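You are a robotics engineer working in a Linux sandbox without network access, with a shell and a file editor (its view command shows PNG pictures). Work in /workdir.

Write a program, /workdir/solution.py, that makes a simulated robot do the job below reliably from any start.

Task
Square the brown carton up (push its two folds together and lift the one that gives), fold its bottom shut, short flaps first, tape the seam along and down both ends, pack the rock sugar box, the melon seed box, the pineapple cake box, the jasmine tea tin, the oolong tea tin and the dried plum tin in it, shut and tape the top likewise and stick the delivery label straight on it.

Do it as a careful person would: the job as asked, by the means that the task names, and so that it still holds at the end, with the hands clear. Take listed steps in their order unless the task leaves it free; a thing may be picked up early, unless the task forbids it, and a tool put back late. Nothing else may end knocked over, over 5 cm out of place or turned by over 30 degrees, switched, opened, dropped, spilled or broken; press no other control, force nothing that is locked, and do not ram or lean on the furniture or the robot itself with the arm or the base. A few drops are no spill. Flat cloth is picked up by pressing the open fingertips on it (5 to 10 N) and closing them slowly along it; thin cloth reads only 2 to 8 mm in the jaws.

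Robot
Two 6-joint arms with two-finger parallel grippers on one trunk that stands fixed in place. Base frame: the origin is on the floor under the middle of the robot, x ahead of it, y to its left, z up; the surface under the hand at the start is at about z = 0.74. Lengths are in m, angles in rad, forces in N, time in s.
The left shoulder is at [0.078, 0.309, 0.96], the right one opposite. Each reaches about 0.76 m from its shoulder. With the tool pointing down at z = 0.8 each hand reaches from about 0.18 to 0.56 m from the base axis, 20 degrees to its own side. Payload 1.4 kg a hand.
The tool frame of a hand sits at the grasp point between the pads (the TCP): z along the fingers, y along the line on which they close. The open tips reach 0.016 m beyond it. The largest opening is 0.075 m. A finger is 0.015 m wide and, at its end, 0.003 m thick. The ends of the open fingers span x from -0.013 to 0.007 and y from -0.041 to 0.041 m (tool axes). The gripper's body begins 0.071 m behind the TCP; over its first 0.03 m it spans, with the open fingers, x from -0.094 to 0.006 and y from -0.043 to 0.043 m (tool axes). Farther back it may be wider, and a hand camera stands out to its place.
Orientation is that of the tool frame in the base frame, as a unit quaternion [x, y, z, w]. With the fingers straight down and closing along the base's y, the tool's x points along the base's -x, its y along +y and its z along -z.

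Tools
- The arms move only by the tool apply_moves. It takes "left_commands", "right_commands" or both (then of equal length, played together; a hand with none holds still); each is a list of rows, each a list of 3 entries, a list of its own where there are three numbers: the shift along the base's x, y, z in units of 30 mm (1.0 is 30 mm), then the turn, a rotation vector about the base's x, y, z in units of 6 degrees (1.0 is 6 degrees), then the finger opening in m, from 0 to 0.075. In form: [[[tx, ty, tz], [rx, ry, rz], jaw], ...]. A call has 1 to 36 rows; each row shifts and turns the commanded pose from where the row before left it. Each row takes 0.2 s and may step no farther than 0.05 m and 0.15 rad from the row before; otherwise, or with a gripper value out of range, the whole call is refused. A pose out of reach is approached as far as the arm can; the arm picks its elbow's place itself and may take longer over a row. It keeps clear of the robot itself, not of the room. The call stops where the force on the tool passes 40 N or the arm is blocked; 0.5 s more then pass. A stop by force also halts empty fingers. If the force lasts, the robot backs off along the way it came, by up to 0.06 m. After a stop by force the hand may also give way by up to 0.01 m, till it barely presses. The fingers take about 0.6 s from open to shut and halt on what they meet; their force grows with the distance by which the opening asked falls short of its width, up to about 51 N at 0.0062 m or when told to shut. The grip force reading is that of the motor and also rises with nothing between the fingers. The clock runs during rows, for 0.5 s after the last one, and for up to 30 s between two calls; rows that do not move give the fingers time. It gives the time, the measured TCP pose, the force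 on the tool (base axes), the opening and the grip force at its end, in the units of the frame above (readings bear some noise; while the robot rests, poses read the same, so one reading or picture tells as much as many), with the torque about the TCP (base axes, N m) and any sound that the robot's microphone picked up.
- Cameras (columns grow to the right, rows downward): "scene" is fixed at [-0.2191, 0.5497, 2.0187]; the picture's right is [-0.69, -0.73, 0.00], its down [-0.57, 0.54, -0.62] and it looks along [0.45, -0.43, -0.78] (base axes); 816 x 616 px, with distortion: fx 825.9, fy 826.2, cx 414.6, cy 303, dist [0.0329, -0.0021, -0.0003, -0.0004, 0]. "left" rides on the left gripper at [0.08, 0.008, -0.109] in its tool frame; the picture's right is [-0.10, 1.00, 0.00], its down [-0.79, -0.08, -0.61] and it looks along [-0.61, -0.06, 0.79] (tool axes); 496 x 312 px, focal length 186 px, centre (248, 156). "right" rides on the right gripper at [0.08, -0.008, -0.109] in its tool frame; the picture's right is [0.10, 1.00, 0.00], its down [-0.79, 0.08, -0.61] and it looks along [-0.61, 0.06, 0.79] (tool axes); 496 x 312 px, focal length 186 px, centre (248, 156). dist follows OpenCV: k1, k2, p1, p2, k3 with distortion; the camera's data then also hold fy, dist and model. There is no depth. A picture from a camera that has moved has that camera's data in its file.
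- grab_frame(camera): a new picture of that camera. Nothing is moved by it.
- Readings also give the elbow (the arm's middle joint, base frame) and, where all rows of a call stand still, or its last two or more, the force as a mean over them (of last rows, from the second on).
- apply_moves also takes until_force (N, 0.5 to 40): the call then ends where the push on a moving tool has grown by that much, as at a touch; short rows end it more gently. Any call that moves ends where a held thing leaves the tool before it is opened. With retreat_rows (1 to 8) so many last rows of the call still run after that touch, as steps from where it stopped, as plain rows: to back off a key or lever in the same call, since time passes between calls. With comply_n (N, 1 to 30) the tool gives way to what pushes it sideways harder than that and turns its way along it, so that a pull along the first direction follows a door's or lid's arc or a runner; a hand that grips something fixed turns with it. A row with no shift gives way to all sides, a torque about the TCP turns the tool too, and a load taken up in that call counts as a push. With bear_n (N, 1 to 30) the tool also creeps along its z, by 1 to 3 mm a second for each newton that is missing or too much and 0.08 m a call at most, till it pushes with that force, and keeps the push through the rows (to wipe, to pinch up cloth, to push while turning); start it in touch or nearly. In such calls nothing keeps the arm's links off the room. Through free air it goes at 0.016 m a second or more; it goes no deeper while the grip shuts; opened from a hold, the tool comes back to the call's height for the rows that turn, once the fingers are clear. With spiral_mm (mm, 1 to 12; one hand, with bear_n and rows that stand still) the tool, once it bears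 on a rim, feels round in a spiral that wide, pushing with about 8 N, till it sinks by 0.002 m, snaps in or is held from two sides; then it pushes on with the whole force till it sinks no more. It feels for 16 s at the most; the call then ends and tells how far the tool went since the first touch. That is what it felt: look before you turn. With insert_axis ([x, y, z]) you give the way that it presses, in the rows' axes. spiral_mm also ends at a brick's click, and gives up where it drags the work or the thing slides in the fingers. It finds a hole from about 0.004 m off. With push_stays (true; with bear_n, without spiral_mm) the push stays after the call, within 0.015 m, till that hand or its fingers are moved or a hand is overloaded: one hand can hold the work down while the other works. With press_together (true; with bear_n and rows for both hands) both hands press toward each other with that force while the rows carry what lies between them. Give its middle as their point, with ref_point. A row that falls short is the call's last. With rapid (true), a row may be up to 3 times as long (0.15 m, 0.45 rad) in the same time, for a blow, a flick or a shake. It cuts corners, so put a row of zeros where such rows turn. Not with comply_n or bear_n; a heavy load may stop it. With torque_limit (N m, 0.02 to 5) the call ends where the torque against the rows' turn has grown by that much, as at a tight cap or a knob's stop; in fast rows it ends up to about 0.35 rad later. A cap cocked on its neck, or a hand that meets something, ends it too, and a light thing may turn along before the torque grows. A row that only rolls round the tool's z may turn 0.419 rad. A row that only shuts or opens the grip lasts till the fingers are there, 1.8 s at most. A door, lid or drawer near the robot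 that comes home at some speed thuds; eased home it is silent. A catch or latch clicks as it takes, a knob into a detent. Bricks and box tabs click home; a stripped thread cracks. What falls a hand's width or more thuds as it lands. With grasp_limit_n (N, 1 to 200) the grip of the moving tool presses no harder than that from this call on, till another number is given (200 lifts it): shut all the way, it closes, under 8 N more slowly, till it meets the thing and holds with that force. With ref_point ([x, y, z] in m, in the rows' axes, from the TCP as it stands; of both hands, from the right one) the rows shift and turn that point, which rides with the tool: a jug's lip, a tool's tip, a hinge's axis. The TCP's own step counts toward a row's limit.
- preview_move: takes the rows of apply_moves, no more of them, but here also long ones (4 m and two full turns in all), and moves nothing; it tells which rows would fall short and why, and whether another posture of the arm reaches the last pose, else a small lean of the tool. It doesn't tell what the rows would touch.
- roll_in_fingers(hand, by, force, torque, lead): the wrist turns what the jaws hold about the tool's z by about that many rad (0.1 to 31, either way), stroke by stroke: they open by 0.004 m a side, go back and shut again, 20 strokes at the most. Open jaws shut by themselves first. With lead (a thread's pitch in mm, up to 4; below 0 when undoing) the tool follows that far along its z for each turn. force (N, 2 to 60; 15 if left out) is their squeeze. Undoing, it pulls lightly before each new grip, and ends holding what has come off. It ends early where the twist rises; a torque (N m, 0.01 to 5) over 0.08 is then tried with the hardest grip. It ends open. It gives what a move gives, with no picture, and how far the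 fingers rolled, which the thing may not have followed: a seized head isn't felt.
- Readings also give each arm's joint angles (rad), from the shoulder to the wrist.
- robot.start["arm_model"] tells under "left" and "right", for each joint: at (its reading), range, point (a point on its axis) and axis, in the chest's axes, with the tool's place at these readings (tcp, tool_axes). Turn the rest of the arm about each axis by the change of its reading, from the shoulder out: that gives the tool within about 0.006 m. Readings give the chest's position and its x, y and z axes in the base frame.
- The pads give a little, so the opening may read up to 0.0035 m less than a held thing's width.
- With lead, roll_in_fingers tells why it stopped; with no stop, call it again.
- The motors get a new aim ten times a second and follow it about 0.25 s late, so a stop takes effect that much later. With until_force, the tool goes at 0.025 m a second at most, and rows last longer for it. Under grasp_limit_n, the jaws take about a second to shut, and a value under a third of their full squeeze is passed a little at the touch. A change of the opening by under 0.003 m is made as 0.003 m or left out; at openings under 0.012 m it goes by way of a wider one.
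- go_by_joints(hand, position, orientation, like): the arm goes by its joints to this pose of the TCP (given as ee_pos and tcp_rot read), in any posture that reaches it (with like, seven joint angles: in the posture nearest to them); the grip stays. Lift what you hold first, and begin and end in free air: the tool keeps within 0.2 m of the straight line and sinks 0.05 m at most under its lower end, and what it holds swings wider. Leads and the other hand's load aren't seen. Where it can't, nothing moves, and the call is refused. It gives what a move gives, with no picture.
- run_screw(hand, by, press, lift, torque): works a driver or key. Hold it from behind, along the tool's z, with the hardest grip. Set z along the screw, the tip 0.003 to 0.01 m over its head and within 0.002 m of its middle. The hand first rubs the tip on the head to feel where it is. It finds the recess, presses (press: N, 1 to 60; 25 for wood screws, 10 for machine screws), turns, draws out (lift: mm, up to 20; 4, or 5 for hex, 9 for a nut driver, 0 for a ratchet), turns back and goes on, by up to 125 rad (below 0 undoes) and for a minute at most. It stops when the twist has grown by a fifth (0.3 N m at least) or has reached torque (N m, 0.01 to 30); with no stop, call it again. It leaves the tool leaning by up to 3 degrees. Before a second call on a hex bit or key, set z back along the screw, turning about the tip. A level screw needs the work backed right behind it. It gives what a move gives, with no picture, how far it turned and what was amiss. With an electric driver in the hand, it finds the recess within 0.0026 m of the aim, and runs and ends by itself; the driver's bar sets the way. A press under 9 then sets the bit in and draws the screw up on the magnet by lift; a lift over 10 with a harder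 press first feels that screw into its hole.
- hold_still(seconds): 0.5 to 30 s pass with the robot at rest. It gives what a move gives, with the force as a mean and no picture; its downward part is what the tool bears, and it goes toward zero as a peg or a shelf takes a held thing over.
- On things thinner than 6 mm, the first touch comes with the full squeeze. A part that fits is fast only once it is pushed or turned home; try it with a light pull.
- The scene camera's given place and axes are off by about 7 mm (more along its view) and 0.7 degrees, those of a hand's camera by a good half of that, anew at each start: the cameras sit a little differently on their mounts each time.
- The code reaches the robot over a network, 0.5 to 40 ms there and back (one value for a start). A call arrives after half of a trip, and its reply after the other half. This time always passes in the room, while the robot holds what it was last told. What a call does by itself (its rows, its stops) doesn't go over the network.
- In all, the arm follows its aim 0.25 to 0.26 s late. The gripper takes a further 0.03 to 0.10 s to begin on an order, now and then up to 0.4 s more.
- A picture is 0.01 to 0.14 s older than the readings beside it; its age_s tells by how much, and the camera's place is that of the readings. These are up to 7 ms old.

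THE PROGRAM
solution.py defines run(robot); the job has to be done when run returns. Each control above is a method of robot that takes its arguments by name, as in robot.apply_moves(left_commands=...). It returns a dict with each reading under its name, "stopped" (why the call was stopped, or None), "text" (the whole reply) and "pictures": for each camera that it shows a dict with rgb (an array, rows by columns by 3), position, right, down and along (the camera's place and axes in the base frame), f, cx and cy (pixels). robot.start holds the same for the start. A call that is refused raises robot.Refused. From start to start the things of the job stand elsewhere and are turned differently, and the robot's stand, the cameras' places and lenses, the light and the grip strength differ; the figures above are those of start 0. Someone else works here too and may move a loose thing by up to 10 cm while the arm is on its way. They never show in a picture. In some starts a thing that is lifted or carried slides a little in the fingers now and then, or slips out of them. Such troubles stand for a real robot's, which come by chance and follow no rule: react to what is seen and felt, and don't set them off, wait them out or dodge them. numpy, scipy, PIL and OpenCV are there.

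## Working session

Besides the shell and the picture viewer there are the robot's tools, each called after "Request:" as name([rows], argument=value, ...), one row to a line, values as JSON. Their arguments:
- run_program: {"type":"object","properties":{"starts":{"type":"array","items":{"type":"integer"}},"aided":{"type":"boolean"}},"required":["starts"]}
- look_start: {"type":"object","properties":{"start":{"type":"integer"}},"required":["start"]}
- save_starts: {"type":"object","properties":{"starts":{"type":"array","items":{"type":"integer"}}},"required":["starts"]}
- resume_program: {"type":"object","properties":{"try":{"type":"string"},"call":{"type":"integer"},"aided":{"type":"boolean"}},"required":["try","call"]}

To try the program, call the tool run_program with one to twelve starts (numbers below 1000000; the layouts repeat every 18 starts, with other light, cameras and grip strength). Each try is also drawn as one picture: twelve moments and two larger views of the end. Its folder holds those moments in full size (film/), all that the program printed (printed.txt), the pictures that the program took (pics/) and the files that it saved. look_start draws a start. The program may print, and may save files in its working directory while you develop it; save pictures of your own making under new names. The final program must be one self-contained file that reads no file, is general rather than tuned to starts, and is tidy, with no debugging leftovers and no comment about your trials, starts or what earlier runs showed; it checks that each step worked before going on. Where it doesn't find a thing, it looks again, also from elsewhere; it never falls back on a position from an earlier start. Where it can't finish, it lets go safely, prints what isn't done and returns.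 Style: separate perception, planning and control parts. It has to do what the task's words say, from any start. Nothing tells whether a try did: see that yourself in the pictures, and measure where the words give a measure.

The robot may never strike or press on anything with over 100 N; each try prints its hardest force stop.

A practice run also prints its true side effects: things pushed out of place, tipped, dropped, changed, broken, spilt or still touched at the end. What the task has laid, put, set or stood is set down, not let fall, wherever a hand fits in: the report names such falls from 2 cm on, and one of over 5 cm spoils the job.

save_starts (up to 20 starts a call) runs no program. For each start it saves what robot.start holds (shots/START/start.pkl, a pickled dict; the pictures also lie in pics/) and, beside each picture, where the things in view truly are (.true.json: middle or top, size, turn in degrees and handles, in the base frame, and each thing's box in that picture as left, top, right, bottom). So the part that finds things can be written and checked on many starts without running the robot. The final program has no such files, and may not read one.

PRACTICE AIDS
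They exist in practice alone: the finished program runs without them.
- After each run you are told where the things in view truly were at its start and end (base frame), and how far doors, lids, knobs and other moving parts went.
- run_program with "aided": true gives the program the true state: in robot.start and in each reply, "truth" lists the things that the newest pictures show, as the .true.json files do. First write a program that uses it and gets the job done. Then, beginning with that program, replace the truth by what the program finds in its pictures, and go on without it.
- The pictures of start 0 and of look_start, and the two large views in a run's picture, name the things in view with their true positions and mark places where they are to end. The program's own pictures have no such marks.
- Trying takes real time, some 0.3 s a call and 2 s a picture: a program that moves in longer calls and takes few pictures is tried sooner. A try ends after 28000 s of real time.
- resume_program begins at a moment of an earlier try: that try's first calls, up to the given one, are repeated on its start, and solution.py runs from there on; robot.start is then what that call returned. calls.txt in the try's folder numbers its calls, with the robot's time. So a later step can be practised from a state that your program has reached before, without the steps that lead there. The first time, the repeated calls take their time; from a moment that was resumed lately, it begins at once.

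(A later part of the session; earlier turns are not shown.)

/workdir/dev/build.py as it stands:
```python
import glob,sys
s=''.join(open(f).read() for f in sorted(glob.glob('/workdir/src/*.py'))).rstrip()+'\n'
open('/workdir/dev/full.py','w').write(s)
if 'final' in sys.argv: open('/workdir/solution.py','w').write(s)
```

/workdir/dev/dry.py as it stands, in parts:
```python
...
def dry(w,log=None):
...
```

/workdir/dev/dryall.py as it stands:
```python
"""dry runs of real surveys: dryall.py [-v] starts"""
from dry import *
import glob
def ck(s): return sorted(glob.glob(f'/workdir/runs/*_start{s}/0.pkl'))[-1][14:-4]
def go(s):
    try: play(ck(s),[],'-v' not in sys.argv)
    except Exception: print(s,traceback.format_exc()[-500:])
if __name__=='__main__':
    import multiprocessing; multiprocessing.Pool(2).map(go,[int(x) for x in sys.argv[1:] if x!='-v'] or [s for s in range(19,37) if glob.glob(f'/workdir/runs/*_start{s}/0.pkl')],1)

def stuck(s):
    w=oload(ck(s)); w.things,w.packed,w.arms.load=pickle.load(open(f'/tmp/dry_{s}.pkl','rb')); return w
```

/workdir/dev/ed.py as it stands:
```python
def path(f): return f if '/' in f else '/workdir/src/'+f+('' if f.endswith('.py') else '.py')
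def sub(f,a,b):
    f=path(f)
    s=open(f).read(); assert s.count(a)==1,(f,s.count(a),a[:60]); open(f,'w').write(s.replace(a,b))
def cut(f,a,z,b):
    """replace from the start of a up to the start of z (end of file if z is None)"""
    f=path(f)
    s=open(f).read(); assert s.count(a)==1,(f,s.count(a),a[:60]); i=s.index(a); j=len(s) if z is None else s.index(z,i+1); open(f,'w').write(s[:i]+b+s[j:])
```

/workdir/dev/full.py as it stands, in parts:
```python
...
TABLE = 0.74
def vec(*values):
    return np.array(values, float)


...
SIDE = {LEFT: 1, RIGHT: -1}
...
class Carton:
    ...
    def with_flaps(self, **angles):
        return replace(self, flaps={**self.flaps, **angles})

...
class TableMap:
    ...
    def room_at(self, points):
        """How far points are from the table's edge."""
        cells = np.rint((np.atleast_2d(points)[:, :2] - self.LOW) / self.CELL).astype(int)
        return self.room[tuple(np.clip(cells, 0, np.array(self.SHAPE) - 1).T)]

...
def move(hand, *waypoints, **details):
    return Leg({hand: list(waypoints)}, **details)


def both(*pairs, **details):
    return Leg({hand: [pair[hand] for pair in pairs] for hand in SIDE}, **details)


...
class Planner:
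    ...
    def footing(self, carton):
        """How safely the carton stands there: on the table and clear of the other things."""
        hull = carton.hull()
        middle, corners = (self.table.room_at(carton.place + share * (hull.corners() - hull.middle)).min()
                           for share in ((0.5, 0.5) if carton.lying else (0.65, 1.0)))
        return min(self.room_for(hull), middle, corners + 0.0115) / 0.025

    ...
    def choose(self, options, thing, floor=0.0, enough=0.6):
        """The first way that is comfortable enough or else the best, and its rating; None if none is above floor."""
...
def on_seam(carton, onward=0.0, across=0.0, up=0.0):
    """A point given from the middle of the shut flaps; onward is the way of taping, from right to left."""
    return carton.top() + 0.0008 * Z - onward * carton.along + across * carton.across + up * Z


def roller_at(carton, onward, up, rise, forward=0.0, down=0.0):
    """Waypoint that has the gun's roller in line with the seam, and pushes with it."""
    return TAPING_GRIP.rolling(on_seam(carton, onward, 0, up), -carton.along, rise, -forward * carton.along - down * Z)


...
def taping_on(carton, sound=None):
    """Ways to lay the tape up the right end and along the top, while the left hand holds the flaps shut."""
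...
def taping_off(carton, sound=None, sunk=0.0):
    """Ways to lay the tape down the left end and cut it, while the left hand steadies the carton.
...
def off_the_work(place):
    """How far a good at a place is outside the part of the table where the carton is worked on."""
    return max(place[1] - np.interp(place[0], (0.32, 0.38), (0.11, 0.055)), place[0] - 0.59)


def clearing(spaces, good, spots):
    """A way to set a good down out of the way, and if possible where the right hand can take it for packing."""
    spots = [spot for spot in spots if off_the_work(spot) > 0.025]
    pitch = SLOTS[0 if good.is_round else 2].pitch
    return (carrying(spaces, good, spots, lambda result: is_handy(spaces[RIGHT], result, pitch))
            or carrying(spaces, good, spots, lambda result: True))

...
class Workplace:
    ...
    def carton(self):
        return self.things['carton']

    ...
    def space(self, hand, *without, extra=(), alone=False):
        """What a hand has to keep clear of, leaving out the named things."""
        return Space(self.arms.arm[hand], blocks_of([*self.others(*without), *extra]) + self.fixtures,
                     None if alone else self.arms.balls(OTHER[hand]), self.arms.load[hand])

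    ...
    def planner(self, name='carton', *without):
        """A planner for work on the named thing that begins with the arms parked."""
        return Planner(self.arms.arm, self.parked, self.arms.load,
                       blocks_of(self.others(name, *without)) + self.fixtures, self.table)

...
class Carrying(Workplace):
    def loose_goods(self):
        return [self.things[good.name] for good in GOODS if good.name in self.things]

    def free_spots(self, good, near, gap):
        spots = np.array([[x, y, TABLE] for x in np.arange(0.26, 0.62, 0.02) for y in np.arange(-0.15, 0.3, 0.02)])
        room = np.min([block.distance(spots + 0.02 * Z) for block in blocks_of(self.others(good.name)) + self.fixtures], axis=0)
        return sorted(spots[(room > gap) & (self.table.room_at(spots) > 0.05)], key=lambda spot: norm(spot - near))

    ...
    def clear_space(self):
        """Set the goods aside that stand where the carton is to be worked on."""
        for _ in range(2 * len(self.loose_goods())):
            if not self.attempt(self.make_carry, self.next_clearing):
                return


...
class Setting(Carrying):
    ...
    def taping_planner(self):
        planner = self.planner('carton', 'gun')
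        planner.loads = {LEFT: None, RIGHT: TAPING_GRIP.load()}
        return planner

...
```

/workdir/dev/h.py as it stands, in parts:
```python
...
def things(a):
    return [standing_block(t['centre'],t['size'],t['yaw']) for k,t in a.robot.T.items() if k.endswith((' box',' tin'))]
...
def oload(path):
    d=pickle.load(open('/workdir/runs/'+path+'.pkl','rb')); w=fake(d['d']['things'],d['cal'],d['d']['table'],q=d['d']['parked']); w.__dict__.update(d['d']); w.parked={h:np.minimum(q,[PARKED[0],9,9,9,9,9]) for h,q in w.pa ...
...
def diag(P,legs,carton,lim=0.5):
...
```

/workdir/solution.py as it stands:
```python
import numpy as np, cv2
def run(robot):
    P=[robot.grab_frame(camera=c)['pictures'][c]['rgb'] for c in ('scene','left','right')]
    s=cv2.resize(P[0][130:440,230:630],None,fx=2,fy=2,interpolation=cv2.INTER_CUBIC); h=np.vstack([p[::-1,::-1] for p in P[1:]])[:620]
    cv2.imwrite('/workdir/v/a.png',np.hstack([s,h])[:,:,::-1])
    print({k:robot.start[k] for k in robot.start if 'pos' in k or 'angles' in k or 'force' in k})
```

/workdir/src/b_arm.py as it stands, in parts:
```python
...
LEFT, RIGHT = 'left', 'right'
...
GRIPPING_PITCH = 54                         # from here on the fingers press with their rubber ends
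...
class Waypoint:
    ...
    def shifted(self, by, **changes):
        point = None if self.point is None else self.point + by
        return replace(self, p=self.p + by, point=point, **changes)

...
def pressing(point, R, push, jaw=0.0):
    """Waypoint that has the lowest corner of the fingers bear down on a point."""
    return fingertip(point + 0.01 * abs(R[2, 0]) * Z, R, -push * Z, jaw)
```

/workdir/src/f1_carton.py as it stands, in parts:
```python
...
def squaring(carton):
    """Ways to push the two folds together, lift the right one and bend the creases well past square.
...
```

```bash
cd /workdir && cat src/f3_tape.py; grep -v "^   [0-9]" runs/110_start49/log.txt | cut -c1-200 | tail -32
```

```text
# ======================================================================================
# Planning: the tape gun
# ======================================================================================

GUN_WEIGHT, GUN_BALANCE = 4.3, vec(0.03, 0.005, 0)
GUN_BALLS = np.array([[*(GUN_ROLL + 0.026 * heading(a)), 0.03] for a in range(0, 360, 60)]
                     + [[u, -0.0185, 0, 0.016] for u in (-0.14, -0.115, -0.09)]
                     + [[0.105, -0.02, 0, 0.029], [0.128, -0.037, 0, 0.026]])
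ROLLER_RADIUS, HANDLE_WIDTH = 0.011, (0.015, 0.026)


@dataclass
class GunGrip:
    """How the right hand holds the gun: the pose of the tool in the gun's frame."""
    p: np.ndarray
    R: np.ndarray

    def load(self):
        return Load(GUN_WEIGHT, (GUN_BALANCE - self.p) @ self.R,
                    np.column_stack([(GUN_BALLS[:, :3] - self.p) @ self.R, GUN_BALLS[:, 3]]))

    def waypoint(self, p, R, **details):
        """The hand's waypoint for a pose of the gun."""
        return Waypoint(p + R @ self.p, R @ self.R, **details)

    def roller(self, p, R):
        """Where the roller is at a pose of the tool."""
        return p + R @ self.R.T @ (GUN_ROLLER - self.p)

    def rolling(self, roller, onward, rise, force=NONE):
        """Waypoint for the roller's place, the level way that it goes and the handle's angle above that way."""
        head, side = -cos(rise) * onward - sin(rise) * Z, np.cross(Z, onward)
        R = np.column_stack([head, np.cross(side, head), side])
        return self.waypoint(roller - R @ GUN_ROLLER, R, force=force, point=roller)


# For taping, the hand's camera has to be on the side of the gun's head.
TAPING_GRIP = GunGrip(vec(-0.046, -0.0185, -0.008), aim(180, 100))


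def taking_gun(gun):
    """Ways to grip the gun for taping; the jaws may turn it a little as they shut."""
    for spin in (0, 6, 12):
        grasp = TAPING_GRIP.waypoint(*gun.pose(), jaw=0.06)
        after = replace(gun, yaw=gun.yaw + spin, place=at_height(grasp.p + turn(Z, spin) @ (gun.place - grasp.p), TABLE))
        grasp = riding(grasp, gun, after)
        yield [reach(RIGHT, grasp.shifted(0.085 * Z)), move(RIGHT, grasp.shifted(0.012 * Z), exact=True),
               move(RIGHT, grasp, speed=0.03, exact=True),
               move(RIGHT, replace(grasp, jaw=0), rows=5, width=HANDLE_WIDTH, after=after)]


def nudging_gun(gun, goal):
    """Ways to slide the gun over the table by its handle. To get farther out, the hand leans over."""
    way = between(gun, goal)
    for lean, (pitch, hold) in itertools.product((0, 15), ((60, -0.058), (46, -0.055), (75, -0.085))):
        grasp = GunGrip(vec(hold, GUN_HANDLE[1], 0), turn(X, -lean) @ aim(0, pitch)).waypoint(*gun.pose(), jaw=0.05)
        end = riding(grasp, gun, goal)
        yield [reach(RIGHT, grasp.shifted(0.08 * Z)), move(RIGHT, grasp, exact=True),
               move(RIGHT, replace(grasp, jaw=0), rows=4, width=HANDLE_WIDTH),
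               move(RIGHT, *(replace(riding(grasp, gun, g), jaw=0, force=Z) for g in way), speed=0.05, rows=2, exact=True,
                    after=goal, swept=blocks_of(way[1:])),
               release(RIGHT, end), move(RIGHT, end.shifted(0.08 * Z))]


def gun_staging(planner, gun):
    """The nearest place of the gun in which it can be gripped for taping."""
    places = [replace(gun, place=gun.place + vec(x, y, 0), yaw=gun.yaw + spin) for spin in range(0, 91, 10)
              for x in np.arange(-0.12, 0.07, 0.03) for y in np.arange(-0.06, 0.1, 0.03)]
    places.sort(key=lambda place: norm(place.place - gun.place) + 0.002 * (place.yaw - gun.yaw))
    for enough in (0.4, 0.15):
        for place in places:
            if planner.choose(taking_gun(place), place, enough)[0] and (place is places[0] or (
                    planner.table.room_at(place.place)[0] > 0.06 and planner.choose(nudging_gun(gun, place), gun, enough)[0])):
                return gun if place is places[0] else place
    raise Trouble('no way to take the tape gun')


ROLLER_END = HALF_LENGTH + BOARD / 2 + ROLLER_RADIUS     # where the roller is when it bears on an end wall


def on_seam(carton, onward=0.0, across=0.0, up=0.0):
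    """A point given from the middle of the shut flaps; onward is the way of taping, from right to left."""
    return carton.top() + 0.0008 * Z - onward * carton.along + across * carton.across + up * Z


def roller_at(carton, onward, up, rise, forward=0.0, down=0.0):
    """Waypoint that has the gun's roller in line with the seam, and pushes with it."""
    return TAPING_GRIP.rolling(on_seam(carton, onward, 0, up), -carton.along, rise, -forward * carton.along - down * Z)


def on_flaps(carton, up, push, jaw=0.05, against=0.0):
    """Waypoint that has a left finger over each long flap, and pushes down and against the way of taping."""
    pitch = GRIPPING_PITCH - np.interp(up, [0.02, 0.09], [0, 18])
    return fingertip(on_seam(carton, 0.05, 0, up), aim(carton.yaw, pitch), against * carton.along - push * Z, jaw)


def shutting(carton):
    """The legs that press both long flaps shut; the fingers stay wide apart while the gap between the flaps is."""
    closing = [(0.005, 0), (0.005, 6)] if carton.is_shut() else [(0.04, 1, OPEN), (0.025, 6, OPEN), (0.015, 9, 0.06)]
    return [reach(LEFT, on_flaps(carton, 0.09, 0, OPEN)), move(LEFT, on_flaps(carton, 0.068, 0, OPEN), rows=3, exact=True),
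            move(LEFT, *(on_flaps(carton, *stage) for stage in closing), on_flaps(carton, 0.005, 12), rows=4, slack=0.018,
                 after=carton.with_flaps(**SHUT))]


def taping_on(carton, sound=None):
    """Ways to lay the tape up the right end and along the top, while the left hand holds the flaps shut."""
    def along_top(places, rise):
        return [roller_at(carton, onward, ROLLER_RADIUS, rise, 1, 7) for onward in places]

    for swing in (50, 35):
        def edge(push, up=0.0):
            return pressing(on_seam(carton, 0.02, 0.064, up), aim(carton.yaw - swing, 42), push)

        yield [
            reach(RIGHT, roller_at(carton, -ROLLER_END - 0.035, 0.03, 100)),
            move(RIGHT, roller_at(carton, -ROLLER_END - 0.02, -0.05, 100), exact=True),
            *shutting(carton),
            both(*({LEFT: on_flaps(carton, 0.005, 12, against=max(0, push - 2.5)),
                    RIGHT: roller_at(carton, -ROLLER_END, up, 100, push)} for up, push in (
                (-0.05, 0), (-0.05, 6), (-0.05, 6), (-0.032, 6), (-0.014, 6), (-0.002, 5), (0.008, 1))), rows=4, sound=sound),
            move(RIGHT, roller_at(carton, -ROLLER_END, 0.026, 95), roller_at(carton, -0.1, 0.023, 90),
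                 roller_at(carton, -0.1, ROLLER_RADIUS, 85, 0, 7), *along_top((-0.075, -0.05), 80), rows=4, sound=sound),
            move(LEFT, on_flaps(carton, 0.007, 0), on_flaps(carton, 0.05, 0).shifted(-0.03 * carton.along), rows=3),
            move(LEFT, edge(0, 0.04), edge(0), edge(7), rows=4),
            move(RIGHT, *along_top((-0.025, 0, 0.025, 0.05, 0.075), 75), *along_top([0.1], 60), rows=4, sound=sound),
            move(LEFT, edge(0), edge(0, 0.02), rows=3)]


def taping_off(carton, sound=None, sunk=0.0):
    """Ways to lay the tape down the left end and cut it, while the left hand steadies the carton.

    sunk is how much lower the roller seems to be than it is, as felt on the top.
    """
    def roller(beyond, up, rise, back=0.0, down=0.0):
        return roller_at(carton, ROLLER_END + beyond, up - sunk, rise, -back, down)

    for swing, low in itertools.product((50, 35, 65), (30, 38)):
        def brace(push, up=0.0, against=0.0):
            spot = pressing(on_seam(carton, 0.03, 0.038, up), aim(carton.yaw - swing, GRIPPING_PITCH - 200 * up), push)
            return replace(spot, force=spot.force - against * carton.along)

        stages = [{LEFT: brace(12, 0, 0.4 * push), RIGHT: roller(0, up, low, push)}
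                  for up, push in ((-0.014, 2.5), (-0.015, 5.8), (-0.028, 5.8), (-0.044, 5.8), (-0.058, 5.8))]
        yield [
            move(RIGHT, roller(-0.016, 0.016, 43, 0, 1), roller(0.026, 0.022, low), roller(0.024, -0.016, low), rows=4),
            move(LEFT, brace(0, 0.02), brace(0), brace(12), rows=3),
            both(*stages[:2], rows=4, slack=0.025), both(*stages[2:], rows=4, slack=0.025, sound=sound),
            move(RIGHT, *(roller(0, -0.058, rise, 4) for rise in (44, 50, 55, 60)), rows=4),
            both({LEFT: brace(12), RIGHT: roller(0.025, -0.052, 52)}, rows=4),
            move(LEFT, brace(0), brace(0, 0.04).shifted(0.025 * carton.across), rows=3)]


3 fold_short_flaps call 141 cpu 2 [365 -98 866] y-94 t90 sh91 B 93 85 1 0 T -0 0 -0 2
   saw [ 390 -241  866] y-55 sh90 84 85 4 -2 | true [ 394 -239  866] y-55 t90 sh90 B 93 85 1 0 T -0 0 -1 2
   saw [ 388 -240  866] y-56 sh89 83 88 2 46 | true [ 390 -240  866] y-55 t90 sh89 B 92 87 1 46 T -0 0 0 2
   saw [ 390 -240  866] y-56 sh90 82 88 44 46 | true [ 392 -241  866] y-55 t90 sh90 B 92 87 46 46 T -0 0 0 2
   saw [ 380 -187  866] y-46 sh89 86 86 44 45 | true [ 383 -188  866] y-45 t90 sh90 B 92 87 46 46 T -0 0 0 2
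   saw [ 379 -187  866] y-46 sh89 90 90 90 90 | true [ 382 -189  866] y-45 t90 sh90 B 92 90 90 90 T -0 0 1 2
4 tape call 279 cpu 8 [ 382 -189  866] y-45 t90 sh90 B 92 90 90 90 T -0 0 1 0
   saw [ 316 -137  866] y-88 sh89 90 90 90 90 | true [ 318 -139  866] y-87 t90 sh90 B 92 90 90 90 T -0 0 1 0
   saw [ 391 -137  742] y-87 sh90 2 1 -2 1 | true [ 394 -135  895] y-87 t180 sh90 B 91 90 90 90 T -0 0 1 1
   saw [ 406 -138  742] y-88 sh90 2 1 -2 1 | true [ 408 -136  895] y-88 t180 sh90 B 91 90 90 90 T -0 0 1 1
   saw [ 302 -139  793] y-89 sh90 0 0 -1 2 | true [ 459 -134  792] y-88 t90 sh90 B 90 90 90 90 T -0 0 1 1
5 turn_over call 327 cpu 4 [ 459 -134  792] y-88 t90 sh90 B 90 90 90 90 T -0 0 1 1
   saw [ 391 -269  793] y-12 sh90 -1 -1 0 2 | true [ 426 -120  792] y-12 t90 sh90 B 90 90 90 90 T -0 0 1 1
   saw [ 390 -268  793] y-12 sh90 -2 -1 0 1 | true [ 426 -120  792] y-12 t90 sh90 B 90 90 90 90 T -2 0 1 1
6 pack call 534 cpu 24 [ 426 -120  792] y-12 t90 sh90 B 90 90 90 90 T -2 0 1 1
   saw [ 316 -114  793] y-87 sh90 -1 0 0 2 | true [ 472 -105  792] y-87 t90 sh90 B 90 90 90 90 T -2 0 1 1
   saw [ 316 -116  793] y-87 sh91 -2 50 -2 2 | true [ 472 -105  792] y-86 t90 sh90 B 90 90 90 90 T -1 51 1 -0
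   saw [ 333 -115  793] y-87 sh91 92 51 -3 1 | true [ 489 -104  792] y-86 t90 sh90 B 90 90 90 90 T 91 51 1 -1
7 fold_short_flaps call 582 cpu 2 [ 489 -104  792] y-86 t90 sh90 B 90 90 90 90 T 91 51 1 -1
   saw [ 426 -242  793] y-55 sh91 91 52 -0 -1 | true [ 554 -151  792] y-55 t90 sh90 B 90 90 90 90 T 91 51 1 -0
   saw [ 429 -244  793] y-56 sh91 89 89 -1 46 | true [ 557 -153  792] y-55 t90 sh90 B 90 90 90 90 T 91 86 45 -0
   saw [ 429 -244  793] y-55 sh91 89 86 43 45 | true [ 557 -154  792] y-55 t90 sh90 B 90 90 90 90 T 91 87 45 44
   saw [ 395 -185  793] y-50 sh91 89 87 43 45 | true [515 -85 792] y-50 t90 sh90 B 90 90 90 90 T 91 87 45 44
   saw [ 394 -185  793] y-50 sh91 90 90 90 90 | true [515 -84 792] y-50 t90 sh90 B 90 90 90 90 T 91 90 90 90
8 tape call 711 cpu 12 [515 -84 792] y-50 t90 sh90 B 90 90 90 90 T 91 90 90 90
9 put_gun_home call 727 cpu 1 [515 -84 792] y-50 t90 sh90 B 90 90 90 90 T 91 90 90 90
   saw [306 -65 793] y-104 sh91 90 90 90 90 | true [ 458 -101  792] y-104 t90 sh90 B 90 90 90 90 T 91 90 90 90
   saw [297  63 793] y-118 sh90 90 90 90 90 | true [434  -7 792] y-118 t90 sh90 B 90 90 90 90 T 91 90 90 90
   saw [297  63 793] y-118 sh90 90 90 90 90 | true [433  -8 792] y-118 t90 sh90 B 90 90 90 90 T 91 90 90 90
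10 stick_label call 793 cpu 18 [433  -8 792] y-118 t90 sh90 B 90 90 90 90 T 91 90 90 90
11 let_go call 795 cpu 0 [433  -8 792] y-118 t90 sh90 B 90 90 90 90 T 91 90 90 90
DONE
```

```bash
cd /workdir/dev && export OMP_NUM_THREADS=1 && cat > t21.py <<'EOF'
from dryall import *
w=oload('110_start49/8'); c=w.carton; print(c.place,c.yaw,c.flaps)
P=w.taping_planner()
c=c.with_flaps(near=45,far=45)
def rate(c): return P.choose(taping_on(c),c,-1)[1],P.choose(taping_off(c),c.with_flaps(**SHUT),-1)[1]
print(rate(c))
for legs in taping_off(c): print('--'); diag(P,legs,c.with_flaps(**SHUT),0.45)
for yaw in (-55,-46,-37):
    print('yaw',yaw)
    for x in (0.40,0.43,0.46,0.49):
        print(x,' '.join('%4.1f/%4.1f'%rate(replace(c,place=vec(x,y,TABLE),yaw=yaw)) for y in (-0.2,-0.17,-0.14,-0.11,-0.08,-0.05,-0.02)))
EOF
python3 t21.py
```

```text
[ 0.452 -0.135  0.74 ] -50.39125440344687 {'left': np.float64(90.00045158514328), 'right': np.float64(89.99715712171555), 'near': np.float64(89.9968276619581), 'far': np.float64(89.99540306684874)}
(0.6191457358759294, np.float64(0.13659349294506956))
--
 leg 3 rightc -0.46 #2 block 26 [0.   0.   0.45] ball 34/55
 leg 3 righta -0.41 #2 allowed; apart 0.065
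 leg 5 lefta 0.14 #0 allowed; apart -0.006
--
 leg 5 lefta 0.14 #0 allowed; apart -0.006
--
 leg 3 rightc -0.46 #2 block 26 [0.   0.   0.45] ball 34/55
 leg 3 righta -0.41 #2 allowed; apart 0.086
 leg 4 rightc 0.28 #3 other arm ((37), (28))
 leg 5 lefta -0.60 #0 allowed; apart -0.015
 leg 5 leftc 0.28 #0 other arm ((28), (37))
--
 leg 4 rightc 0.28 #3 other arm ((37), (28))
 leg 5 lefta -0.60 #0 allowed; apart -0.015
 leg 5 leftc 0.28 #0 other arm ((28), (37))
--
 leg 1 leftq -0.30 #0 q [ 34.  73.  13.  85.  49. -76.] aim [ 34.  73.  13.  85.  49. -76.]
 leg 2 leftq -0.24 #0 q [ 36.  75.  13.  83.  53. -75.] aim [ 36.  79.  16.  87.  58. -75.]
 leg 2 rightc -1.13 #0 other arm ((41), (44))
 leg 2 lefta 0.17 #1 allowed; apart -0.006
 leg 2 leftc 0.20 #1 other arm ((43), (41))
 leg 3 leftq -0.24 #0 q [ 36.  75.  13.  83.  53. -75.] aim [ 36.  80.  16.  89.  58. -75.]
 leg 3 leftc 0.23 #0 other arm ((43), (41))
 leg 3 rightc -0.86 #0 other arm ((41), (44))
 leg 3 righta -0.41 #2 allowed; apart 0.025
 leg 4 rightc -0.58 #1 other arm ((41), (43))
 leg 5 leftq -0.24 #0 q [ 36.  75.  13.  83.  53. -75.] aim [ 36.  79.  15.  86.  58. -75.]
 leg 5 lefta 0.27 #0 allowed; apart -0.005
 leg 5 rightc -1.22 #0 other arm ((41), (43))
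 leg 6 leftq -0.72 #1 q [ 31.  72.  13.  88.  44. -81.] aim [ 31.  72.  13.  88.  44. -81.]
 leg 6 leftc -1.22 #0 other arm ((43), (41))
--
 leg 1 leftq -0.30 #0 q [ 34.  73.  13.  85.  49. -76.] aim [ 34.  73.  13.  85.  49. -76.]
 leg 1 leftc -0.68 #1 other arm ((43), (41))
 leg 1 lefta -1.00 #2 allowed; apart -0.020
 leg 2 leftq -0.24 #0 q [ 36.  75.  13.  83.  53. -75.] aim [ 36.  79.  16.  87.  58. -75.]
 leg 2 lefta -1.49 #1 allowed; apart -0.026
 leg 2 leftc -1.21 #1 other arm ((43), (41))
 leg 2 rightc -1.21 #0 other arm ((41), (43))
 leg 3 leftq -0.24 #0 q [ 36.  75.  13.  83.  53. -75.] aim [ 36.  80.  16.  89.  58. -75.]
 leg 3 leftc -1.18 #0 other arm ((43), (41))
 leg 3 rightc -0.80 #0 other arm ((41), (43))
 leg 4 rightc -0.58 #1 other arm ((41), (43))
 leg 5 leftq -0.24 #0 q [ 36.  75.  13.  83.  53. -75.] aim [ 36.  79.  15.  86.  58. -75.]
 leg 5 lefta 0.27 #0 allowed; apart -0.005
 leg 5 rightc -1.22 #0 other arm ((41), (43))
 leg 6 leftq -0.72 #1 q [ 31.  72.  13.  88.  44. -81.] aim [ 31.  72.  13.  88.  44. -81.]
 leg 6 leftc -1.22 #0 other arm ((43), (41))
yaw -55
0.4  0.6/-0.7  0.8/-0.7  0.8/-0.7  0.8/-0.7  0.8/-0.7  0.8/-0.7  0.8/-0.7
0.43  0.6/-0.4  0.6/-0.5  0.6/ 0.2  0.8/ 0.3  0.8/ 0.3  0.8/ 0.3  0.6/-0.2
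0.46  0.1/-1.0  0.6/-0.5  0.6/-0.6  0.6/ 0.1  0.6/ 0.2  0.5/-0.1  0.1/-0.3
0.49 -0.7/-1.0 -0.2/-1.0  0.2/-0.7  0.6/-0.6  0.3/-0.7 -0.1/-0.8 -0.4/-0.8
yaw -46
0.4  0.3/-0.9  0.5/-0.9  0.8/-0.9  0.8/-0.9  0.8/-0.9  0.8/-0.9  0.8/-0.9
0.43  0.4/-0.5  0.6/-0.5  0.8/-0.5  0.8/-0.5  0.8/-0.5  0.8/-0.5  0.8/-0.5
0.46  0.5/-0.2  0.6/ 0.1  0.8/ 0.0  0.8/ 0.1  0.8/ 0.2  0.8/ 0.3  0.6/ 0.4
0.49  0.3/-0.6  0.6/-0.2  0.6/-0.4  0.6/ 0.1  0.7/ 0.2  0.6/ 0.3 -0.4/ 0.3
yaw -37
0.4  0.0/-1.0  0.2/-1.0  0.4/-1.0  0.6/-1.0  0.8/-1.0  0.8/-1.0  0.8/-1.0
0.43  0.1/-1.0  0.3/-0.7  0.5/-0.7  0.7/-0.7  0.8/-0.7  0.8/-0.7  0.7/-0.7
0.46  0.1/-0.9  0.3/-0.3  0.5/-0.3  0.7/-0.3  0.8/-0.3  0.2/-0.3 -0.4/-0.3
0.49 -0.4/-0.3  0.1/ 0.1  0.1/-0.0  0.6/ 0.2  0.5/ 0.5 -0.7/ 0.7 -0.9/ 0.8
```

```bash
cd /workdir/dev && export OMP_NUM_THREADS=1 && cat > t22.py <<'EOF'
from dryall import *
w=oload('110_start49/8'); c=w.carton.with_flaps(**SHUT)
P=w.taping_planner()
def off(carton,swing,low,on,ac,top,cutpush):
    def roller(beyond, up, rise, back=0.0, down=0.0):
        return roller_at(carton, ROLLER_END + beyond, up, rise, -back, down)
    def brace(push, up=0.0, against=0.0):
        spot = pressing(on_seam(carton, on, ac, up), aim(carton.yaw - swing, GRIPPING_PITCH - 200 * up), push)
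        return replace(spot, force=spot.force - against * carton.along)
    stages = [{LEFT: brace(12, 0, 0.4 * push), RIGHT: roller(0, up, low, push)}
              for up, push in ((-0.014, 2.5), (-0.015, 5.8), (-0.028, 5.8), (-0.044, 5.8), (-0.058, 5.8))]
    return [
        move(RIGHT, roller(-0.016, 0.016, 43, 0, 1), roller(0.026, 0.022, low), roller(0.024, -0.016, low), rows=4),
        move(LEFT, brace(0, 0.02), brace(0), brace(12), rows=3),
        both(*stages[:2], rows=4, slack=0.025), both(*stages[2:], rows=4, slack=0.025),
        move(RIGHT, *(roller(0, -0.058, rise, 4) for rise in (44, 50, 55, top)), rows=4),
        both({LEFT: brace(cutpush), RIGHT: roller(0.025, -0.052, 52)}, rows=4),
        move(LEFT, brace(0), brace(0, 0.04).shifted(0.025 * carton.across), rows=3)]
sts=[(0.452,-0.135,-50),(0.44,-0.12,-52),(0.45,-0.10,-48),(0.46,-0.12,-46),(0.43,-0.12,-55)]
for on,ac in ((0.03,0.038),(0.03,0.05),(0.0,0.045),(0.05,0.05),(0.03,0.06),(0.055,0.038)):
  for swing in (42,50,58):
    print(on,ac,swing,' | '.join(' '.join('%4.1f'%P.rate(off(replace(c,place=vec(x,y,TABLE),yaw=yaw),swing,low,on,ac,60,12),replace(c,place=vec(x,y,TABLE),yaw=yaw),-2) for low in (30,34,38)) for x,y,yaw in sts))
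EOF
python3 t22.py; sed -n 1,75p ../src/b_arm.py
```

```text
0.03 0.038 42 -0.5 -0.1 -0.1 | -0.7 -0.2 -0.2 | -0.9 -0.2 -0.2 | -0.8 -0.2 -0.2 | -0.7 -0.3 -0.3
0.03 0.038 50 -0.5 -0.0  0.1 | -0.7 -0.2  0.2 | -0.9 -0.2  0.2 | -0.8 -0.0  0.1 | -0.7 -0.2  0.3
0.03 0.038 58 -0.5 -0.0 -0.0 | -0.7 -0.2  0.1 | -0.9 -0.2  0.4 | -0.8 -0.0  0.4 | -0.7 -0.2 -0.2
0.03 0.05 42 -0.5 -0.0  0.5 | -0.7 -0.2  0.3 | -0.9 -0.2  0.4 | -0.8 -0.0  0.5 | -0.7 -0.2  0.3
0.03 0.05 50 -0.5 -0.0  0.5 | -0.7 -0.2  0.3 | -0.9 -0.2  0.4 | -0.8 -0.0  0.6 | -0.7 -0.2  0.3
0.03 0.05 58 -0.5 -0.2 -0.2 | -0.7 -0.2 -0.0 | -0.9 -0.2  0.4 | -0.8 -0.0  0.3 | -0.7 -0.6 -0.5
0.0 0.045 42 -0.5 -0.1 -0.3 | -0.7 -0.2  0.1 | -0.9 -0.2  0.4 | -0.8 -0.0  0.6 | -0.7 -0.2 -0.2
0.0 0.045 50 -1.3 -1.3 -1.7 | -0.8 -1.1 -0.8 | -0.9 -0.2 -0.2 | -0.8 -0.0  0.2 | -1.0 -1.4 -1.2
0.0 0.045 58 -1.3 -1.3 -1.5 | -2.0 -1.7 -1.8 | -1.0 -1.2 -0.9 | -0.8 -0.7 -0.7 | -2.5 -2.3 -2.2
0.05 0.05 42 -0.5 -0.4 -0.4 | -0.7 -0.3 -0.3 | -0.9 -0.3 -0.3 | -0.8 -0.4 -0.4 | -0.7 -0.3 -0.3
0.05 0.05 50 -0.5 -0.1 -0.1 | -0.7 -0.2  0.0 | -0.9 -0.2  0.0 | -0.8 -0.0 -0.0 | -0.7 -0.2  0.1
0.05 0.05 58 -0.5 -0.0  0.3 | -0.7 -0.2  0.3 | -0.9 -0.2  0.4 | -0.8 -0.0  0.3 | -0.7 -0.2  0.3
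0.03 0.06 42 -0.5 -0.0  0.5 | -0.7 -0.2  0.3 | -0.9 -0.2  0.4 | -0.8 -0.0  0.6 | -0.7 -0.2  0.3
0.03 0.06 50 -0.5 -0.0  0.4 | -0.7 -0.2  0.3 | -0.9 -0.2  0.4 | -0.8 -0.0  0.6 | -0.7 -0.2  0.3
0.03 0.06 58 -0.5 -0.3 -0.4 | -0.7 -0.3 -0.2 | -0.9 -0.2  0.4 | -0.8 -0.0  0.2 | -0.7 -0.8 -0.7
0.055 0.038 42 -1.4 -1.4 -1.4 | -1.2 -1.2 -1.2 | -1.2 -1.2 -1.2 | -1.3 -1.3 -1.3 | -1.2 -1.2 -1.2
0.055 0.038 50 -1.0 -1.0 -1.0 | -0.9 -0.9 -0.9 | -0.9 -0.9 -0.9 | -1.0 -1.0 -1.0 | -0.8 -0.8 -0.8
0.055 0.038 58 -0.7 -0.7 -0.7 | -0.7 -0.5 -0.5 | -0.9 -0.5 -0.5 | -0.8 -0.7 -0.7 | -0.7 -0.5 -0.5
# ======================================================================================
# Models: the arms
# ======================================================================================

LEFT, RIGHT = 'left', 'right'
SIDE = {LEFT: 1, RIGHT: -1}
OTHER = {LEFT: RIGHT, RIGHT: LEFT}
OPEN = 0.075
TIP = vec(-0.003, 0, 0.016)                 # end of the fingers, in the tool frame
GRIPPING_PITCH = 54                         # from here on the fingers press with their rubber ends
CAMERA = vec(0.08, 0, -0.109)
WRIST_TO_TCP = vec(0.044, 0, 0.1664)
UPPER_ARM, FOREARM, WRIST_LINK = 0.264, vec(0.245, 0, 0.06), 0.074
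FLANGE = np.array([[0, 0, 1], [0, 1, 0], [-1, 0, 0.0]])
JOINT_MIN = vec(-2.583, -1.536, 0.035, -1.536, 0.17, -2.059)   # joint 5 is kept off its singular ends
JOINT_MAX = vec(3.019, 2.059, 3.054, 1.536, 2.97, 2.059)
STIFFNESS = vec(80, 80, 80, 10, 10, 10)     # N m per radian
HEAD = Block(vec(-0.005, 0, 1.495), vec(0.07, 0.105, 0.05), np.eye(3))
TRUNK = Block(vec(0, 0, 0.86), vec(0.15, 0.4, 0.04), np.eye(3))
MAST = Block(vec(-0.03, 0, 1.2), vec(0.03, 0.03, 0.3), np.eye(3))


def arm_base(hand):
    return vec(0.06, 0.3 * SIDE[hand], 0.96)


def ideal_chain(hand, q, tilt=np.eye(3)):
    """Joint places, joint axes, the axes of the forearm and the pose of the tool, as the robot reckons them."""
    s = SIDE[hand]
    A1 = tilt @ from_rotvec(-s * q[0] * Z)
    A2 = A1 @ from_rotvec(q[1] * Y)
    A3 = A2 @ from_rotvec((q[2] - math.pi / 2) * Y)
    A4 = A3 @ from_rotvec(q[3] * Y)
    A5 = A4 @ from_rotvec(s * (q[4] - math.pi / 2) * Z)
    R = A5 @ from_rotvec(-s * q[5] * X) @ FLANGE
    shoulder = arm_base(hand) + 0.02 * A1[:, 0]
    elbow = shoulder + UPPER_ARM * A2[:, 2]
    bend = elbow + A3 @ FOREARM
    wrist = bend + WRIST_LINK * A4[:, 0]
    places = np.array([arm_base(hand), shoulder, elbow, bend, wrist, wrist])
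    axes = np.array([-s * Z, A1[:, 1], A1[:, 1], A1[:, 1], s * A4[:, 2], -s * A5[:, 0]])
    return places, axes, A3, wrist + R @ WRIST_TO_TCP, R


def ideal_pose(hand, q):
    return ideal_chain(hand, q)[3:]


def ideal_joints(hand, p, R):
    """Joint angles for a tool pose, and how much farther the arm could stretch."""
    s = SIDE[hand]
    w = p - R @ WRIST_TO_TCP - arm_base(hand)
    swing = math.atan2(w[1], w[0])
    A = from_rotvec(swing * Z)
    z = A.T @ R[:, 2]
    yaw = math.asin(min(1, max(-1, z[1])))
    pitch = math.atan2(-z[2], z[0])
    if pitch < -math.pi / 2:
        pitch += 2 * math.pi
    out = math.hypot(w[0], w[1]) - 0.02 - WRIST_LINK * math.cos(pitch)
    up = w[2] + WRIST_LINK * math.sin(pitch)
    span, lower = math.hypot(out, up), math.hypot(FOREARM[0], FOREARM[2])
    fold = math.acos(min(1, max(-1, (span ** 2 - UPPER_ARM ** 2 - lower ** 2) / (2 * UPPER_ARM * lower))))
    q2 = math.atan2(out, up) - math.atan2(lower * math.sin(fold), UPPER_ARM + lower * math.cos(fold))
    q3 = fold + math.atan2(FOREARM[2], FOREARM[0])
    B = (A @ from_rotvec(pitch * Y) @ from_rotvec(yaw * Z)).T @ R @ FLANGE.T
    q = vec(-s * swing, q2, q3, pitch - q2 - q3 + math.pi / 2, math.pi / 2 + s * yaw,
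            -s * math.atan2(B[2, 1], B[1, 1]))
    return q, UPPER_ARM + lower - span


def joint_room(q):
    return min((q - JOINT_MIN).min(), (JOINT_MAX - q).min())
```

```bash
cd /workdir && export OMP_NUM_THREADS=1 && python3 - <<'EOF'
import sys; sys.path.insert(0,'dev')
from ed import *
sub('f3_tape',"itertools.product((50, 35, 65), (30, 38))","itertools.product((48, 36, 60), (30, 38))")
sub('f3_tape',"on_seam(carton, 0.03, 0.038, up)","on_seam(carton, 0.03, 0.049, up)")
EOF
python3 dev/build.py; cd dev; python3 t21.py | grep -v leg; cat > t23.py <<'EOF'
from dryall import *
for s in (50,26,52):
    w=oload(ck(s)); print(s,'left edge',[ (round(x,2),max([round(y,2) for y in np.arange(-0.1,0.45,0.01) if w.table.room_at(vec(x,y,TABLE))[0]>0]+[-9])) for x in (0.3,0.4,0.5,0.6)])
    for g in w.loose_goods():
        if off_the_work(g.place)<0:
            t0=time.process_time(); sp=w.free_spots(g,vec(0.42,0.16,TABLE),0.05); ok=[p for p in sp if off_the_work(p)>0.025]
            c=clearing({h:w.space(h,g.name) for h in SIDE},g,sp)
            print('  ',g.name,g.place[:2],len(ok),[tuple((p[:2]*100).round().astype(int).tolist()) for p in ok[:6]],c and c.result.place,round(time.process_time()-t0))
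EOF
python3 t23.py
```

```text
[ 0.452 -0.135  0.74 ] -50.39125440344687 {'left': np.float64(90.00045158514328), 'right': np.float64(89.99715712171555), 'near': np.float64(89.9968276619581), 'far': np.float64(89.99540306684874)}
(0.6191457358759294, np.float64(0.5634328668952857))
--
--
--
--
--
--
yaw -55
0.4  0.6/-0.7  0.8/-0.7  0.8/-0.7  0.8/-0.7  0.8/-0.7  0.8/-0.7  0.8/-0.7
0.43  0.6/ 0.2  0.6/ 0.3  0.6/ 0.3  0.8/ 0.3  0.8/ 0.3  0.8/ 0.3  0.6/ 0.2
0.46  0.1/-1.0  0.6/-0.3  0.6/ 0.3  0.6/ 0.2  0.6/ 0.2  0.5/ 0.1  0.1/ 0.2
0.49 -0.7/-1.0 -0.2/-1.0  0.2/-1.0  0.6/-0.3  0.3/ 0.2 -0.1/ 0.2 -0.4/-0.0
yaw -46
0.4  0.3/-0.9  0.5/-0.9  0.8/-0.9  0.8/-0.9  0.8/-0.9  0.8/-0.9  0.8/-0.9
0.43  0.4/-0.5  0.6/-0.5  0.8/-0.5  0.8/-0.5  0.8/-0.5  0.8/-0.5  0.8/-0.5
0.46  0.5/ 0.4  0.6/ 0.4  0.8/ 0.6  0.8/ 0.6  0.8/ 0.6  0.8/ 0.6  0.6/ 0.6
0.49  0.3/-0.4  0.6/ 0.1  0.6/ 0.3  0.6/ 0.4  0.7/ 0.7  0.6/ 0.7 -0.4/ 0.7
yaw -37
0.4  0.0/-1.0  0.2/-1.0  0.4/-1.0  0.6/-1.0  0.8/-1.0  0.8/-1.0  0.8/-1.0
0.43  0.1/-1.0  0.3/-0.7  0.5/-0.7  0.7/-0.7  0.8/-0.7  0.8/-0.7  0.7/-0.7
0.46  0.1/-0.9  0.3/-0.3  0.5/-0.3  0.7/-0.3  0.8/-0.3  0.2/-0.3 -0.4/-0.3
0.49 -0.4/-0.3  0.1/ 0.4  0.1/ 0.5  0.6/ 0.6  0.5/ 0.9 -0.7/ 0.6 -0.9/ 0.7
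50 left edge [(0.3, np.float64(0.21)), (0.4, np.float64(0.21)), (0.5, np.float64(0.21)), (0.6, np.float64(0.21))]
   jasmine tea tin [ 0.325 -0.048] 1 [(44, 15)] [0.44 0.15 0.74] 0
   oolong tea tin [0.435 0.001] 1 [(44, 15)] [0.44 0.15 0.74] 0
26 left edge [(0.3, np.float64(0.18)), (0.4, np.float64(0.18)), (0.5, np.float64(0.17)), (0.6, np.float64(0.17))]
   pineapple cake box [ 0.561 -0.064] 7 [(48, 13), (50, 11), (50, 9), (52, 11), (52, 9), (54, 11)] [0.48 0.13 0.74] 0
   jasmine tea tin [ 0.327 -0.095] 7 [(48, 13), (50, 11), (50, 9), (52, 11), (52, 9), (54, 11)] [0.48 0.13 0.74] 0
   oolong tea tin [ 0.429 -0.009] 7 [(48, 13), (50, 11), (50, 9), (52, 11), (52, 9), (54, 11)] [0.48 0.13 0.74] 0
52 left edge [(0.3, np.float64(0.15)), (0.4, np.float64(0.15)), (0.5, np.float64(0.15)), (0.6, np.float64(0.15))]
   rock sugar box [0.475 0.012] 9 [(42, 9), (40, 9), (44, 9), (38, 9), (46, 9), (48, 9)] [0.38 0.09 0.74] 0
   melon seed box [ 0.409 -0.075] 6 [(42, 9), (40, 9), (44, 9), (38, 9), (52, 9), (60, 9)] [0.38 0.09 0.74] 0
   pineapple cake box [0.572 0.009] 9 [(42, 9), (40, 9), (44, 9), (38, 9), (52, 9), (54, 9)] [0.38 0.09 0.74] 0
   jasmine tea tin [ 0.294 -0.063] 6 [(42, 9), (40, 9), (44, 9), (38, 9), (52, 9), (60, 9)] [0.42 0.09 0.74] 0
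   oolong tea tin [0.273 0.053] 6 [(42, 9), (40, 9), (44, 9), (38, 9), (52, 9), (60, 9)] [0.42 0.09 0.74] 0
```

```bash
cd /workdir/dev && export OMP_NUM_THREADS=1 && sed -n 1,125p ../src/f1_carton.py && cat > t24.py <<'EOF'
from dryall import *
w=dry(oload(ck(50))); w.clear_space(); print(w.ratings,[(g.name[:3],g.place[:2]) for g in w.loose_goods()])
P=w.planner()
for x,y,yaw in ((0.39,-0.2,-96),(0.39,-0.26,-96),(0.36,-0.26,-96),(0.39,-0.3,-96)):
    c=replace(w.carton,place=vec(x,y,TABLE),yaw=yaw); legs,r=P.choose(squaring(c),c,-3); print(x,y,yaw,'foot %.2f rate %.2f'%(P.footing(c),r)); diag(P,legs,c,0.4)
print(w.things['gun'].place,w.things['gun'].yaw)
EOF
python3 t24.py
```

```text
# ======================================================================================
# Planning: opening the carton and moving it about
# ======================================================================================

# The angle of the right wall, and the pushes on its fold, inward and down, that take it there.
SQUEEZE = [(2, 15, 0), (4, 25, 0.5), (6, 29, 1.5), (10, 27, 2.7), (15, 24, 4), (20, 19, 5), (30, 14, 5), (42, 11, 6),
           (54, 8, 6.5), (66, 6.5, 8), (78, 5, 9), (90, 3, 12), (100, 1.2, 12)]
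OVERBEND = [(110, 0, 10), (122, 0, 8), (130, 0, 7), (137, 0, 7)]
FLAT = 2                                    # the angle at which the flat carton lies
CAUGHT = 20                                 # from this angle on the open fingers can catch the right fold


def between(a, b, step=0.03):
    """A thing on its way from one place to another, the ends included."""
    spin = wrap(b.yaw - a.yaw)
    count = 2 + int(max(norm(b.place - a.place) / step, abs(spin) / 10))
    return [replace(a, place=a.place + (b.place - a.place) * t, yaw=a.yaw + spin * t) for t in np.linspace(0, 1, count)]


def passing(a, b):
    """How the carton may come to rest on its way from one place and shape to another."""
    if a.lying != b.lying:
        return [b]
    if isinstance(b, FlatCarton):
        return between(a, b)
    a = a.opened(15) if isinstance(a, FlatCarton) else a
    first, last = (np.minimum([c.shear, *c.flaps.values()], [100] + [90] * 4) for c in (a, b))
    count = max(len(between(a, b)), 2 + int(np.abs(last - first).max() / 11))
    return [replace(b, place=place, yaw=yaw, shear=shear, flaps=dict(zip(b.flaps, flaps))) for place, yaw, (shear, *flaps)
            in zip(*(np.linspace(*ends, count) for ends in ((a.place, b.place), (a.yaw, b.yaw), (first, last))))]


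def moved_to(thing, goal):
    return replace(thing, place=goal.place, yaw=goal.yaw)


def riding(waypoint, a, b):
    """A waypoint that goes along with a thing from one place to another."""
    return waypoint.turned(turn(Z, b.yaw - a.yaw), a.place).shifted(b.place - a.place)


def inward(hand, yaw, lean, slant):
    """Tool frame with the fingers down, leaning toward the other hand along yaw and slanting away from the robot."""
    return aim(yaw + 90, 90 - slant) @ turn(X, SIDE[hand] * lean)


def outward(hand, point, pitch):
    """Tool frame with the fingers pointing straight away from the arm's base."""
    return aim(azimuth(point - arm_base(hand)), pitch)


def sliding(flat, goal):
    """Ways to slide the flat carton to a goal, with a fingertip bearing on each half."""
    pairs = [((-0.15, 0), (0.15, 0)), ((-0.11, 0), (0.11, 0)), ((-0.165, -0.09), (0.12, 0)), ((-0.15, 0), (0.15, 0.08))]
    for spots, *pitches in itertools.product(pairs, *[(72, GRIPPING_PITCH)] * 2):
        def at(c, bear=0.0, up=0.0, drag=0.0):
            pair = {}
            for hand, spot, pitch in zip(SIDE, spots, pitches):
                point, first, last = (f.place + turn(Z, f.yaw) @ vec(*spot, 0) for f in (c, flat, goal))
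                pair[hand] = replace(pressing(point + (flat.size[2] + up) * Z, outward(hand, point, pitch), 0),
                                     force=drag * (last - first) / max(0.02, norm(last - first)) - bear * Z)
            return pair

        yield [*(reach(hand, at(flat, up=0.07)[hand]) for hand in SIDE),
               both(at(flat, up=0.01)), both(at(flat, 5), rows=3),
               both(*(at(c, 5, drag=3.2) for c in between(flat, goal)), speed=0.05, rows=2, level=True, after=goal),
               both(at(goal), at(goal, up=0.07), rows=3)]


def astride(foot, along, R, angle, push=0.0, bear=0.0):
    """The open hand astride the right fold: one fingertip bears on the top wall, the other pushes from outside."""
    wall, jaw = 2 * HALF_WIDTH, 0.065
    top = BOARD + wall * sin(angle)
    up = top - jaw * R[2, 1]
    out = max(wall * cos(angle) - (top - up) * (R[:, 2] @ along) / R[2, 2], up * cos(angle) / sin(angle))
    outer = foot + (out + BOARD / 2) * along + up * Z
    return replace(pressing(outer + jaw / 2 * R[:, 1], R, 0, jaw), force=-push * along - bear * Z,
                   point=at_height(outer + jaw * R[:, 1], outer[2]))


def squaring(carton):
    """Ways to push the two folds together, lift the right one and bend the creases well past square.

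    The left fingertip is planted beside the left fold. The shut right hand starts the right fold on its way,
    with the edge of its tips right on the crease, where the flat carton gives best; then it catches the fold
    between its open fingers, to bear it over. The carton may stand open at the start.
    """
    flat, shear = carton.flattened(), max(FLAT, carton.shear)
    along, ahead = heading(flat.yaw), heading(flat.yaw + 90)
    swept = (standing_block(flat.place - 0.02 * along, (0.41, flat.size[1], 0.16), flat.yaw),
             standing_block(flat.fold(LEFT) - 0.055 * along, (0.11, flat.size[1], 0.11), flat.yaw, TABLE + 0.05))
    for offset, slant in itertools.product((0, -0.03, 0.03), (0, 12)):
        foot = flat.fold(RIGHT) - 0.149 * along + offset * ahead

        def stopping(angle, push=0.0):
            R = inward(LEFT, flat.yaw, np.interp(angle, [30, 90], [32, 42]), slant + 7)
            return replace(pressing(flat.fold(LEFT) - 0.008 * along + offset * ahead, R, 0),
                           force=0.9 * push * along - (3 + push / 3) * (push > 0) * Z)

        def lifting(angle, push=0.0, bear=0.0):
            R = inward(RIGHT, flat.yaw, 22 if shear < 5 else 10, slant + max(0, angle - 10) / 6)
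            up = 0.15 * sin(angle) + (0.002 if shear < 5 else -0.005)
            return fingertip(foot + (0.15 * cos(angle) + 0.003) * along + up * Z, R, -push * along - bear * Z)

        def bending(angle, *forces):
            return astride(foot, along, inward(RIGHT, flat.yaw, 22, slant + 15), angle, *forces)

        def squeezing(right, first, last, after):
            stages = [(first, 3, 2 * (first > FLAT))] + [stage for stage in SQUEEZE if first <= stage[0] <= last]
            return both(*({LEFT: stopping(*stage[:2]), RIGHT: right(*stage)} for stage in stages), rows=4, after=after)

        caught = max(CAUGHT, shear - 8)
        catching = bending(caught).shifted(0.008 * along)
        beside = {LEFT: stopping(shear).shifted(0.008 * Z), RIGHT: catching.shifted(0.05 * Z)}
        starting = []
        if shear < CAUGHT:
            touching = pressing(foot + 0.168 * along, lifting(shear).R, 4)
            starting = [move(RIGHT, touching, rows=4, feels=True),
                        move(RIGHT, lifting(shear).shifted((0.012 + shear / 4000) * along), rows=2, exact=True),
                        replace(squeezing(lifting, shear, 78, flat.opened(78)), hold=1),
                        both(*({LEFT: stopping(angle, 3), RIGHT: lifting(angle).shifted(gap * along)}
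                               for angle, gap in ((60, 0), (42, 0.005), (30, 0.025))), rows=2, after=flat.opened(30)),
                        move(RIGHT, lifting(30).shifted(0.025 * along + 0.06 * Z), beside[RIGHT].shifted(0.02 * Z))]
            beside[RIGHT] = touching.shifted(0.012 * Z, force=NONE)
        yield [*(reach(hand, beside[hand].shifted(0.07 * Z)) for hand in SIDE), both(beside, exact=True, swept=swept),
['l jasmine'] [('roc', array([0.258, 0.133])), ('mel', array([0.364, 0.092])), ('pin', array([0.57 , 0.121])), ('jas', array([0.44, 0.15])), ('ool', array([0.435, 0.001])), ('dri', array([0.482, 0.082]))]
0.39 -0.2 -96 foot 0.00 rate -2.00
 leg 2 swept -0.04
 leg 2 leftc -0.64 #0 block 5 [0.44 0.   0.76] ball 6/44
 leg 5 leftc -1.13 #10 block 4 [0.44 0.   0.76] ball 6/44
 leg 6 leftc -1.14 #0 block 4 [0.44 0.   0.76] ball 6/44
 leg 9 leftc -1.13 #5 block 4 [0.44 0.   0.76] ball 6/44
 leg 10 leftc -1.04 #0 block 16 [0.44 0.   0.76] ball 6/44
0.39 -0.26 -96 foot 1.16 rate -0.61
 leg 2 swept -0.009
 leg 2 rightc -0.04 #0 block 7 [ 0.4  -0.54  0.77] ball 7/44
 leg 3 rightc -0.61 #0 block 7 [ 0.4  -0.54  0.77] ball 11/44
 leg 4 rightc -0.36 #0 block 7 [ 0.4  -0.54  0.77] ball 11/44
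 leg 5 leftc -0.20 #11 block 4 [0.44 0.   0.76] ball 10/44
 leg 5 rightc 0.03 #0 block 6 [ 0.4  -0.54  0.77] ball 11/44
 leg 6 leftc -0.06 #0 block 4 [0.44 0.   0.76] ball 10/44
 leg 9 leftc -0.30 #7 block 4 [0.44 0.   0.76] ball 10/44
 leg 10 leftc -0.12 #0 block 16 [0.44 0.   0.76] ball 10/44
0.36 -0.26 -96 foot 1.46 rate -0.61
 leg 2 rightc -0.19 #0 block 7 [ 0.4  -0.54  0.77] ball 7/44
 leg 3 rightc -0.61 #0 block 7 [ 0.4  -0.54  0.77] ball 11/44
 leg 4 rightc -0.36 #0 block 7 [ 0.4  -0.54  0.77] ball 11/44
 leg 5 leftc -0.09 #11 block 4 [0.44 0.   0.76] ball 10/44
 leg 5 rightc -0.10 #0 block 6 [ 0.4  -0.54  0.77] ball 11/44
 leg 6 leftc 0.05 #0 block 4 [0.44 0.   0.76] ball 10/44
 leg 9 leftc -0.19 #7 block 4 [0.44 0.   0.76] ball 10/44
 leg 10 leftc -0.04 #0 block 16 [0.44 0.   0.76] ball 10/44
0.39 -0.3 -96 foot -0.00 rate -0.95
 leg 2 swept -0.014
 leg 2 rightc -0.81 #0 block 7 [ 0.4  -0.54  0.77] ball 7/44
 leg 3 rightc -0.95 #0 block 7 [ 0.4  -0.54  0.77] ball 11/44
 leg 4 rightc -0.76 #0 block 7 [ 0.4  -0.54  0.77] ball 7/44
 leg 5 rightc -0.58 #0 block 6 [ 0.4  -0.54  0.77] ball 11/44
 leg 9 leftc 0.35 #7 block 4 [0.44 0.   0.76] ball 27/44
[ 0.363 -0.552  0.74 ] 3.240126011474789
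```

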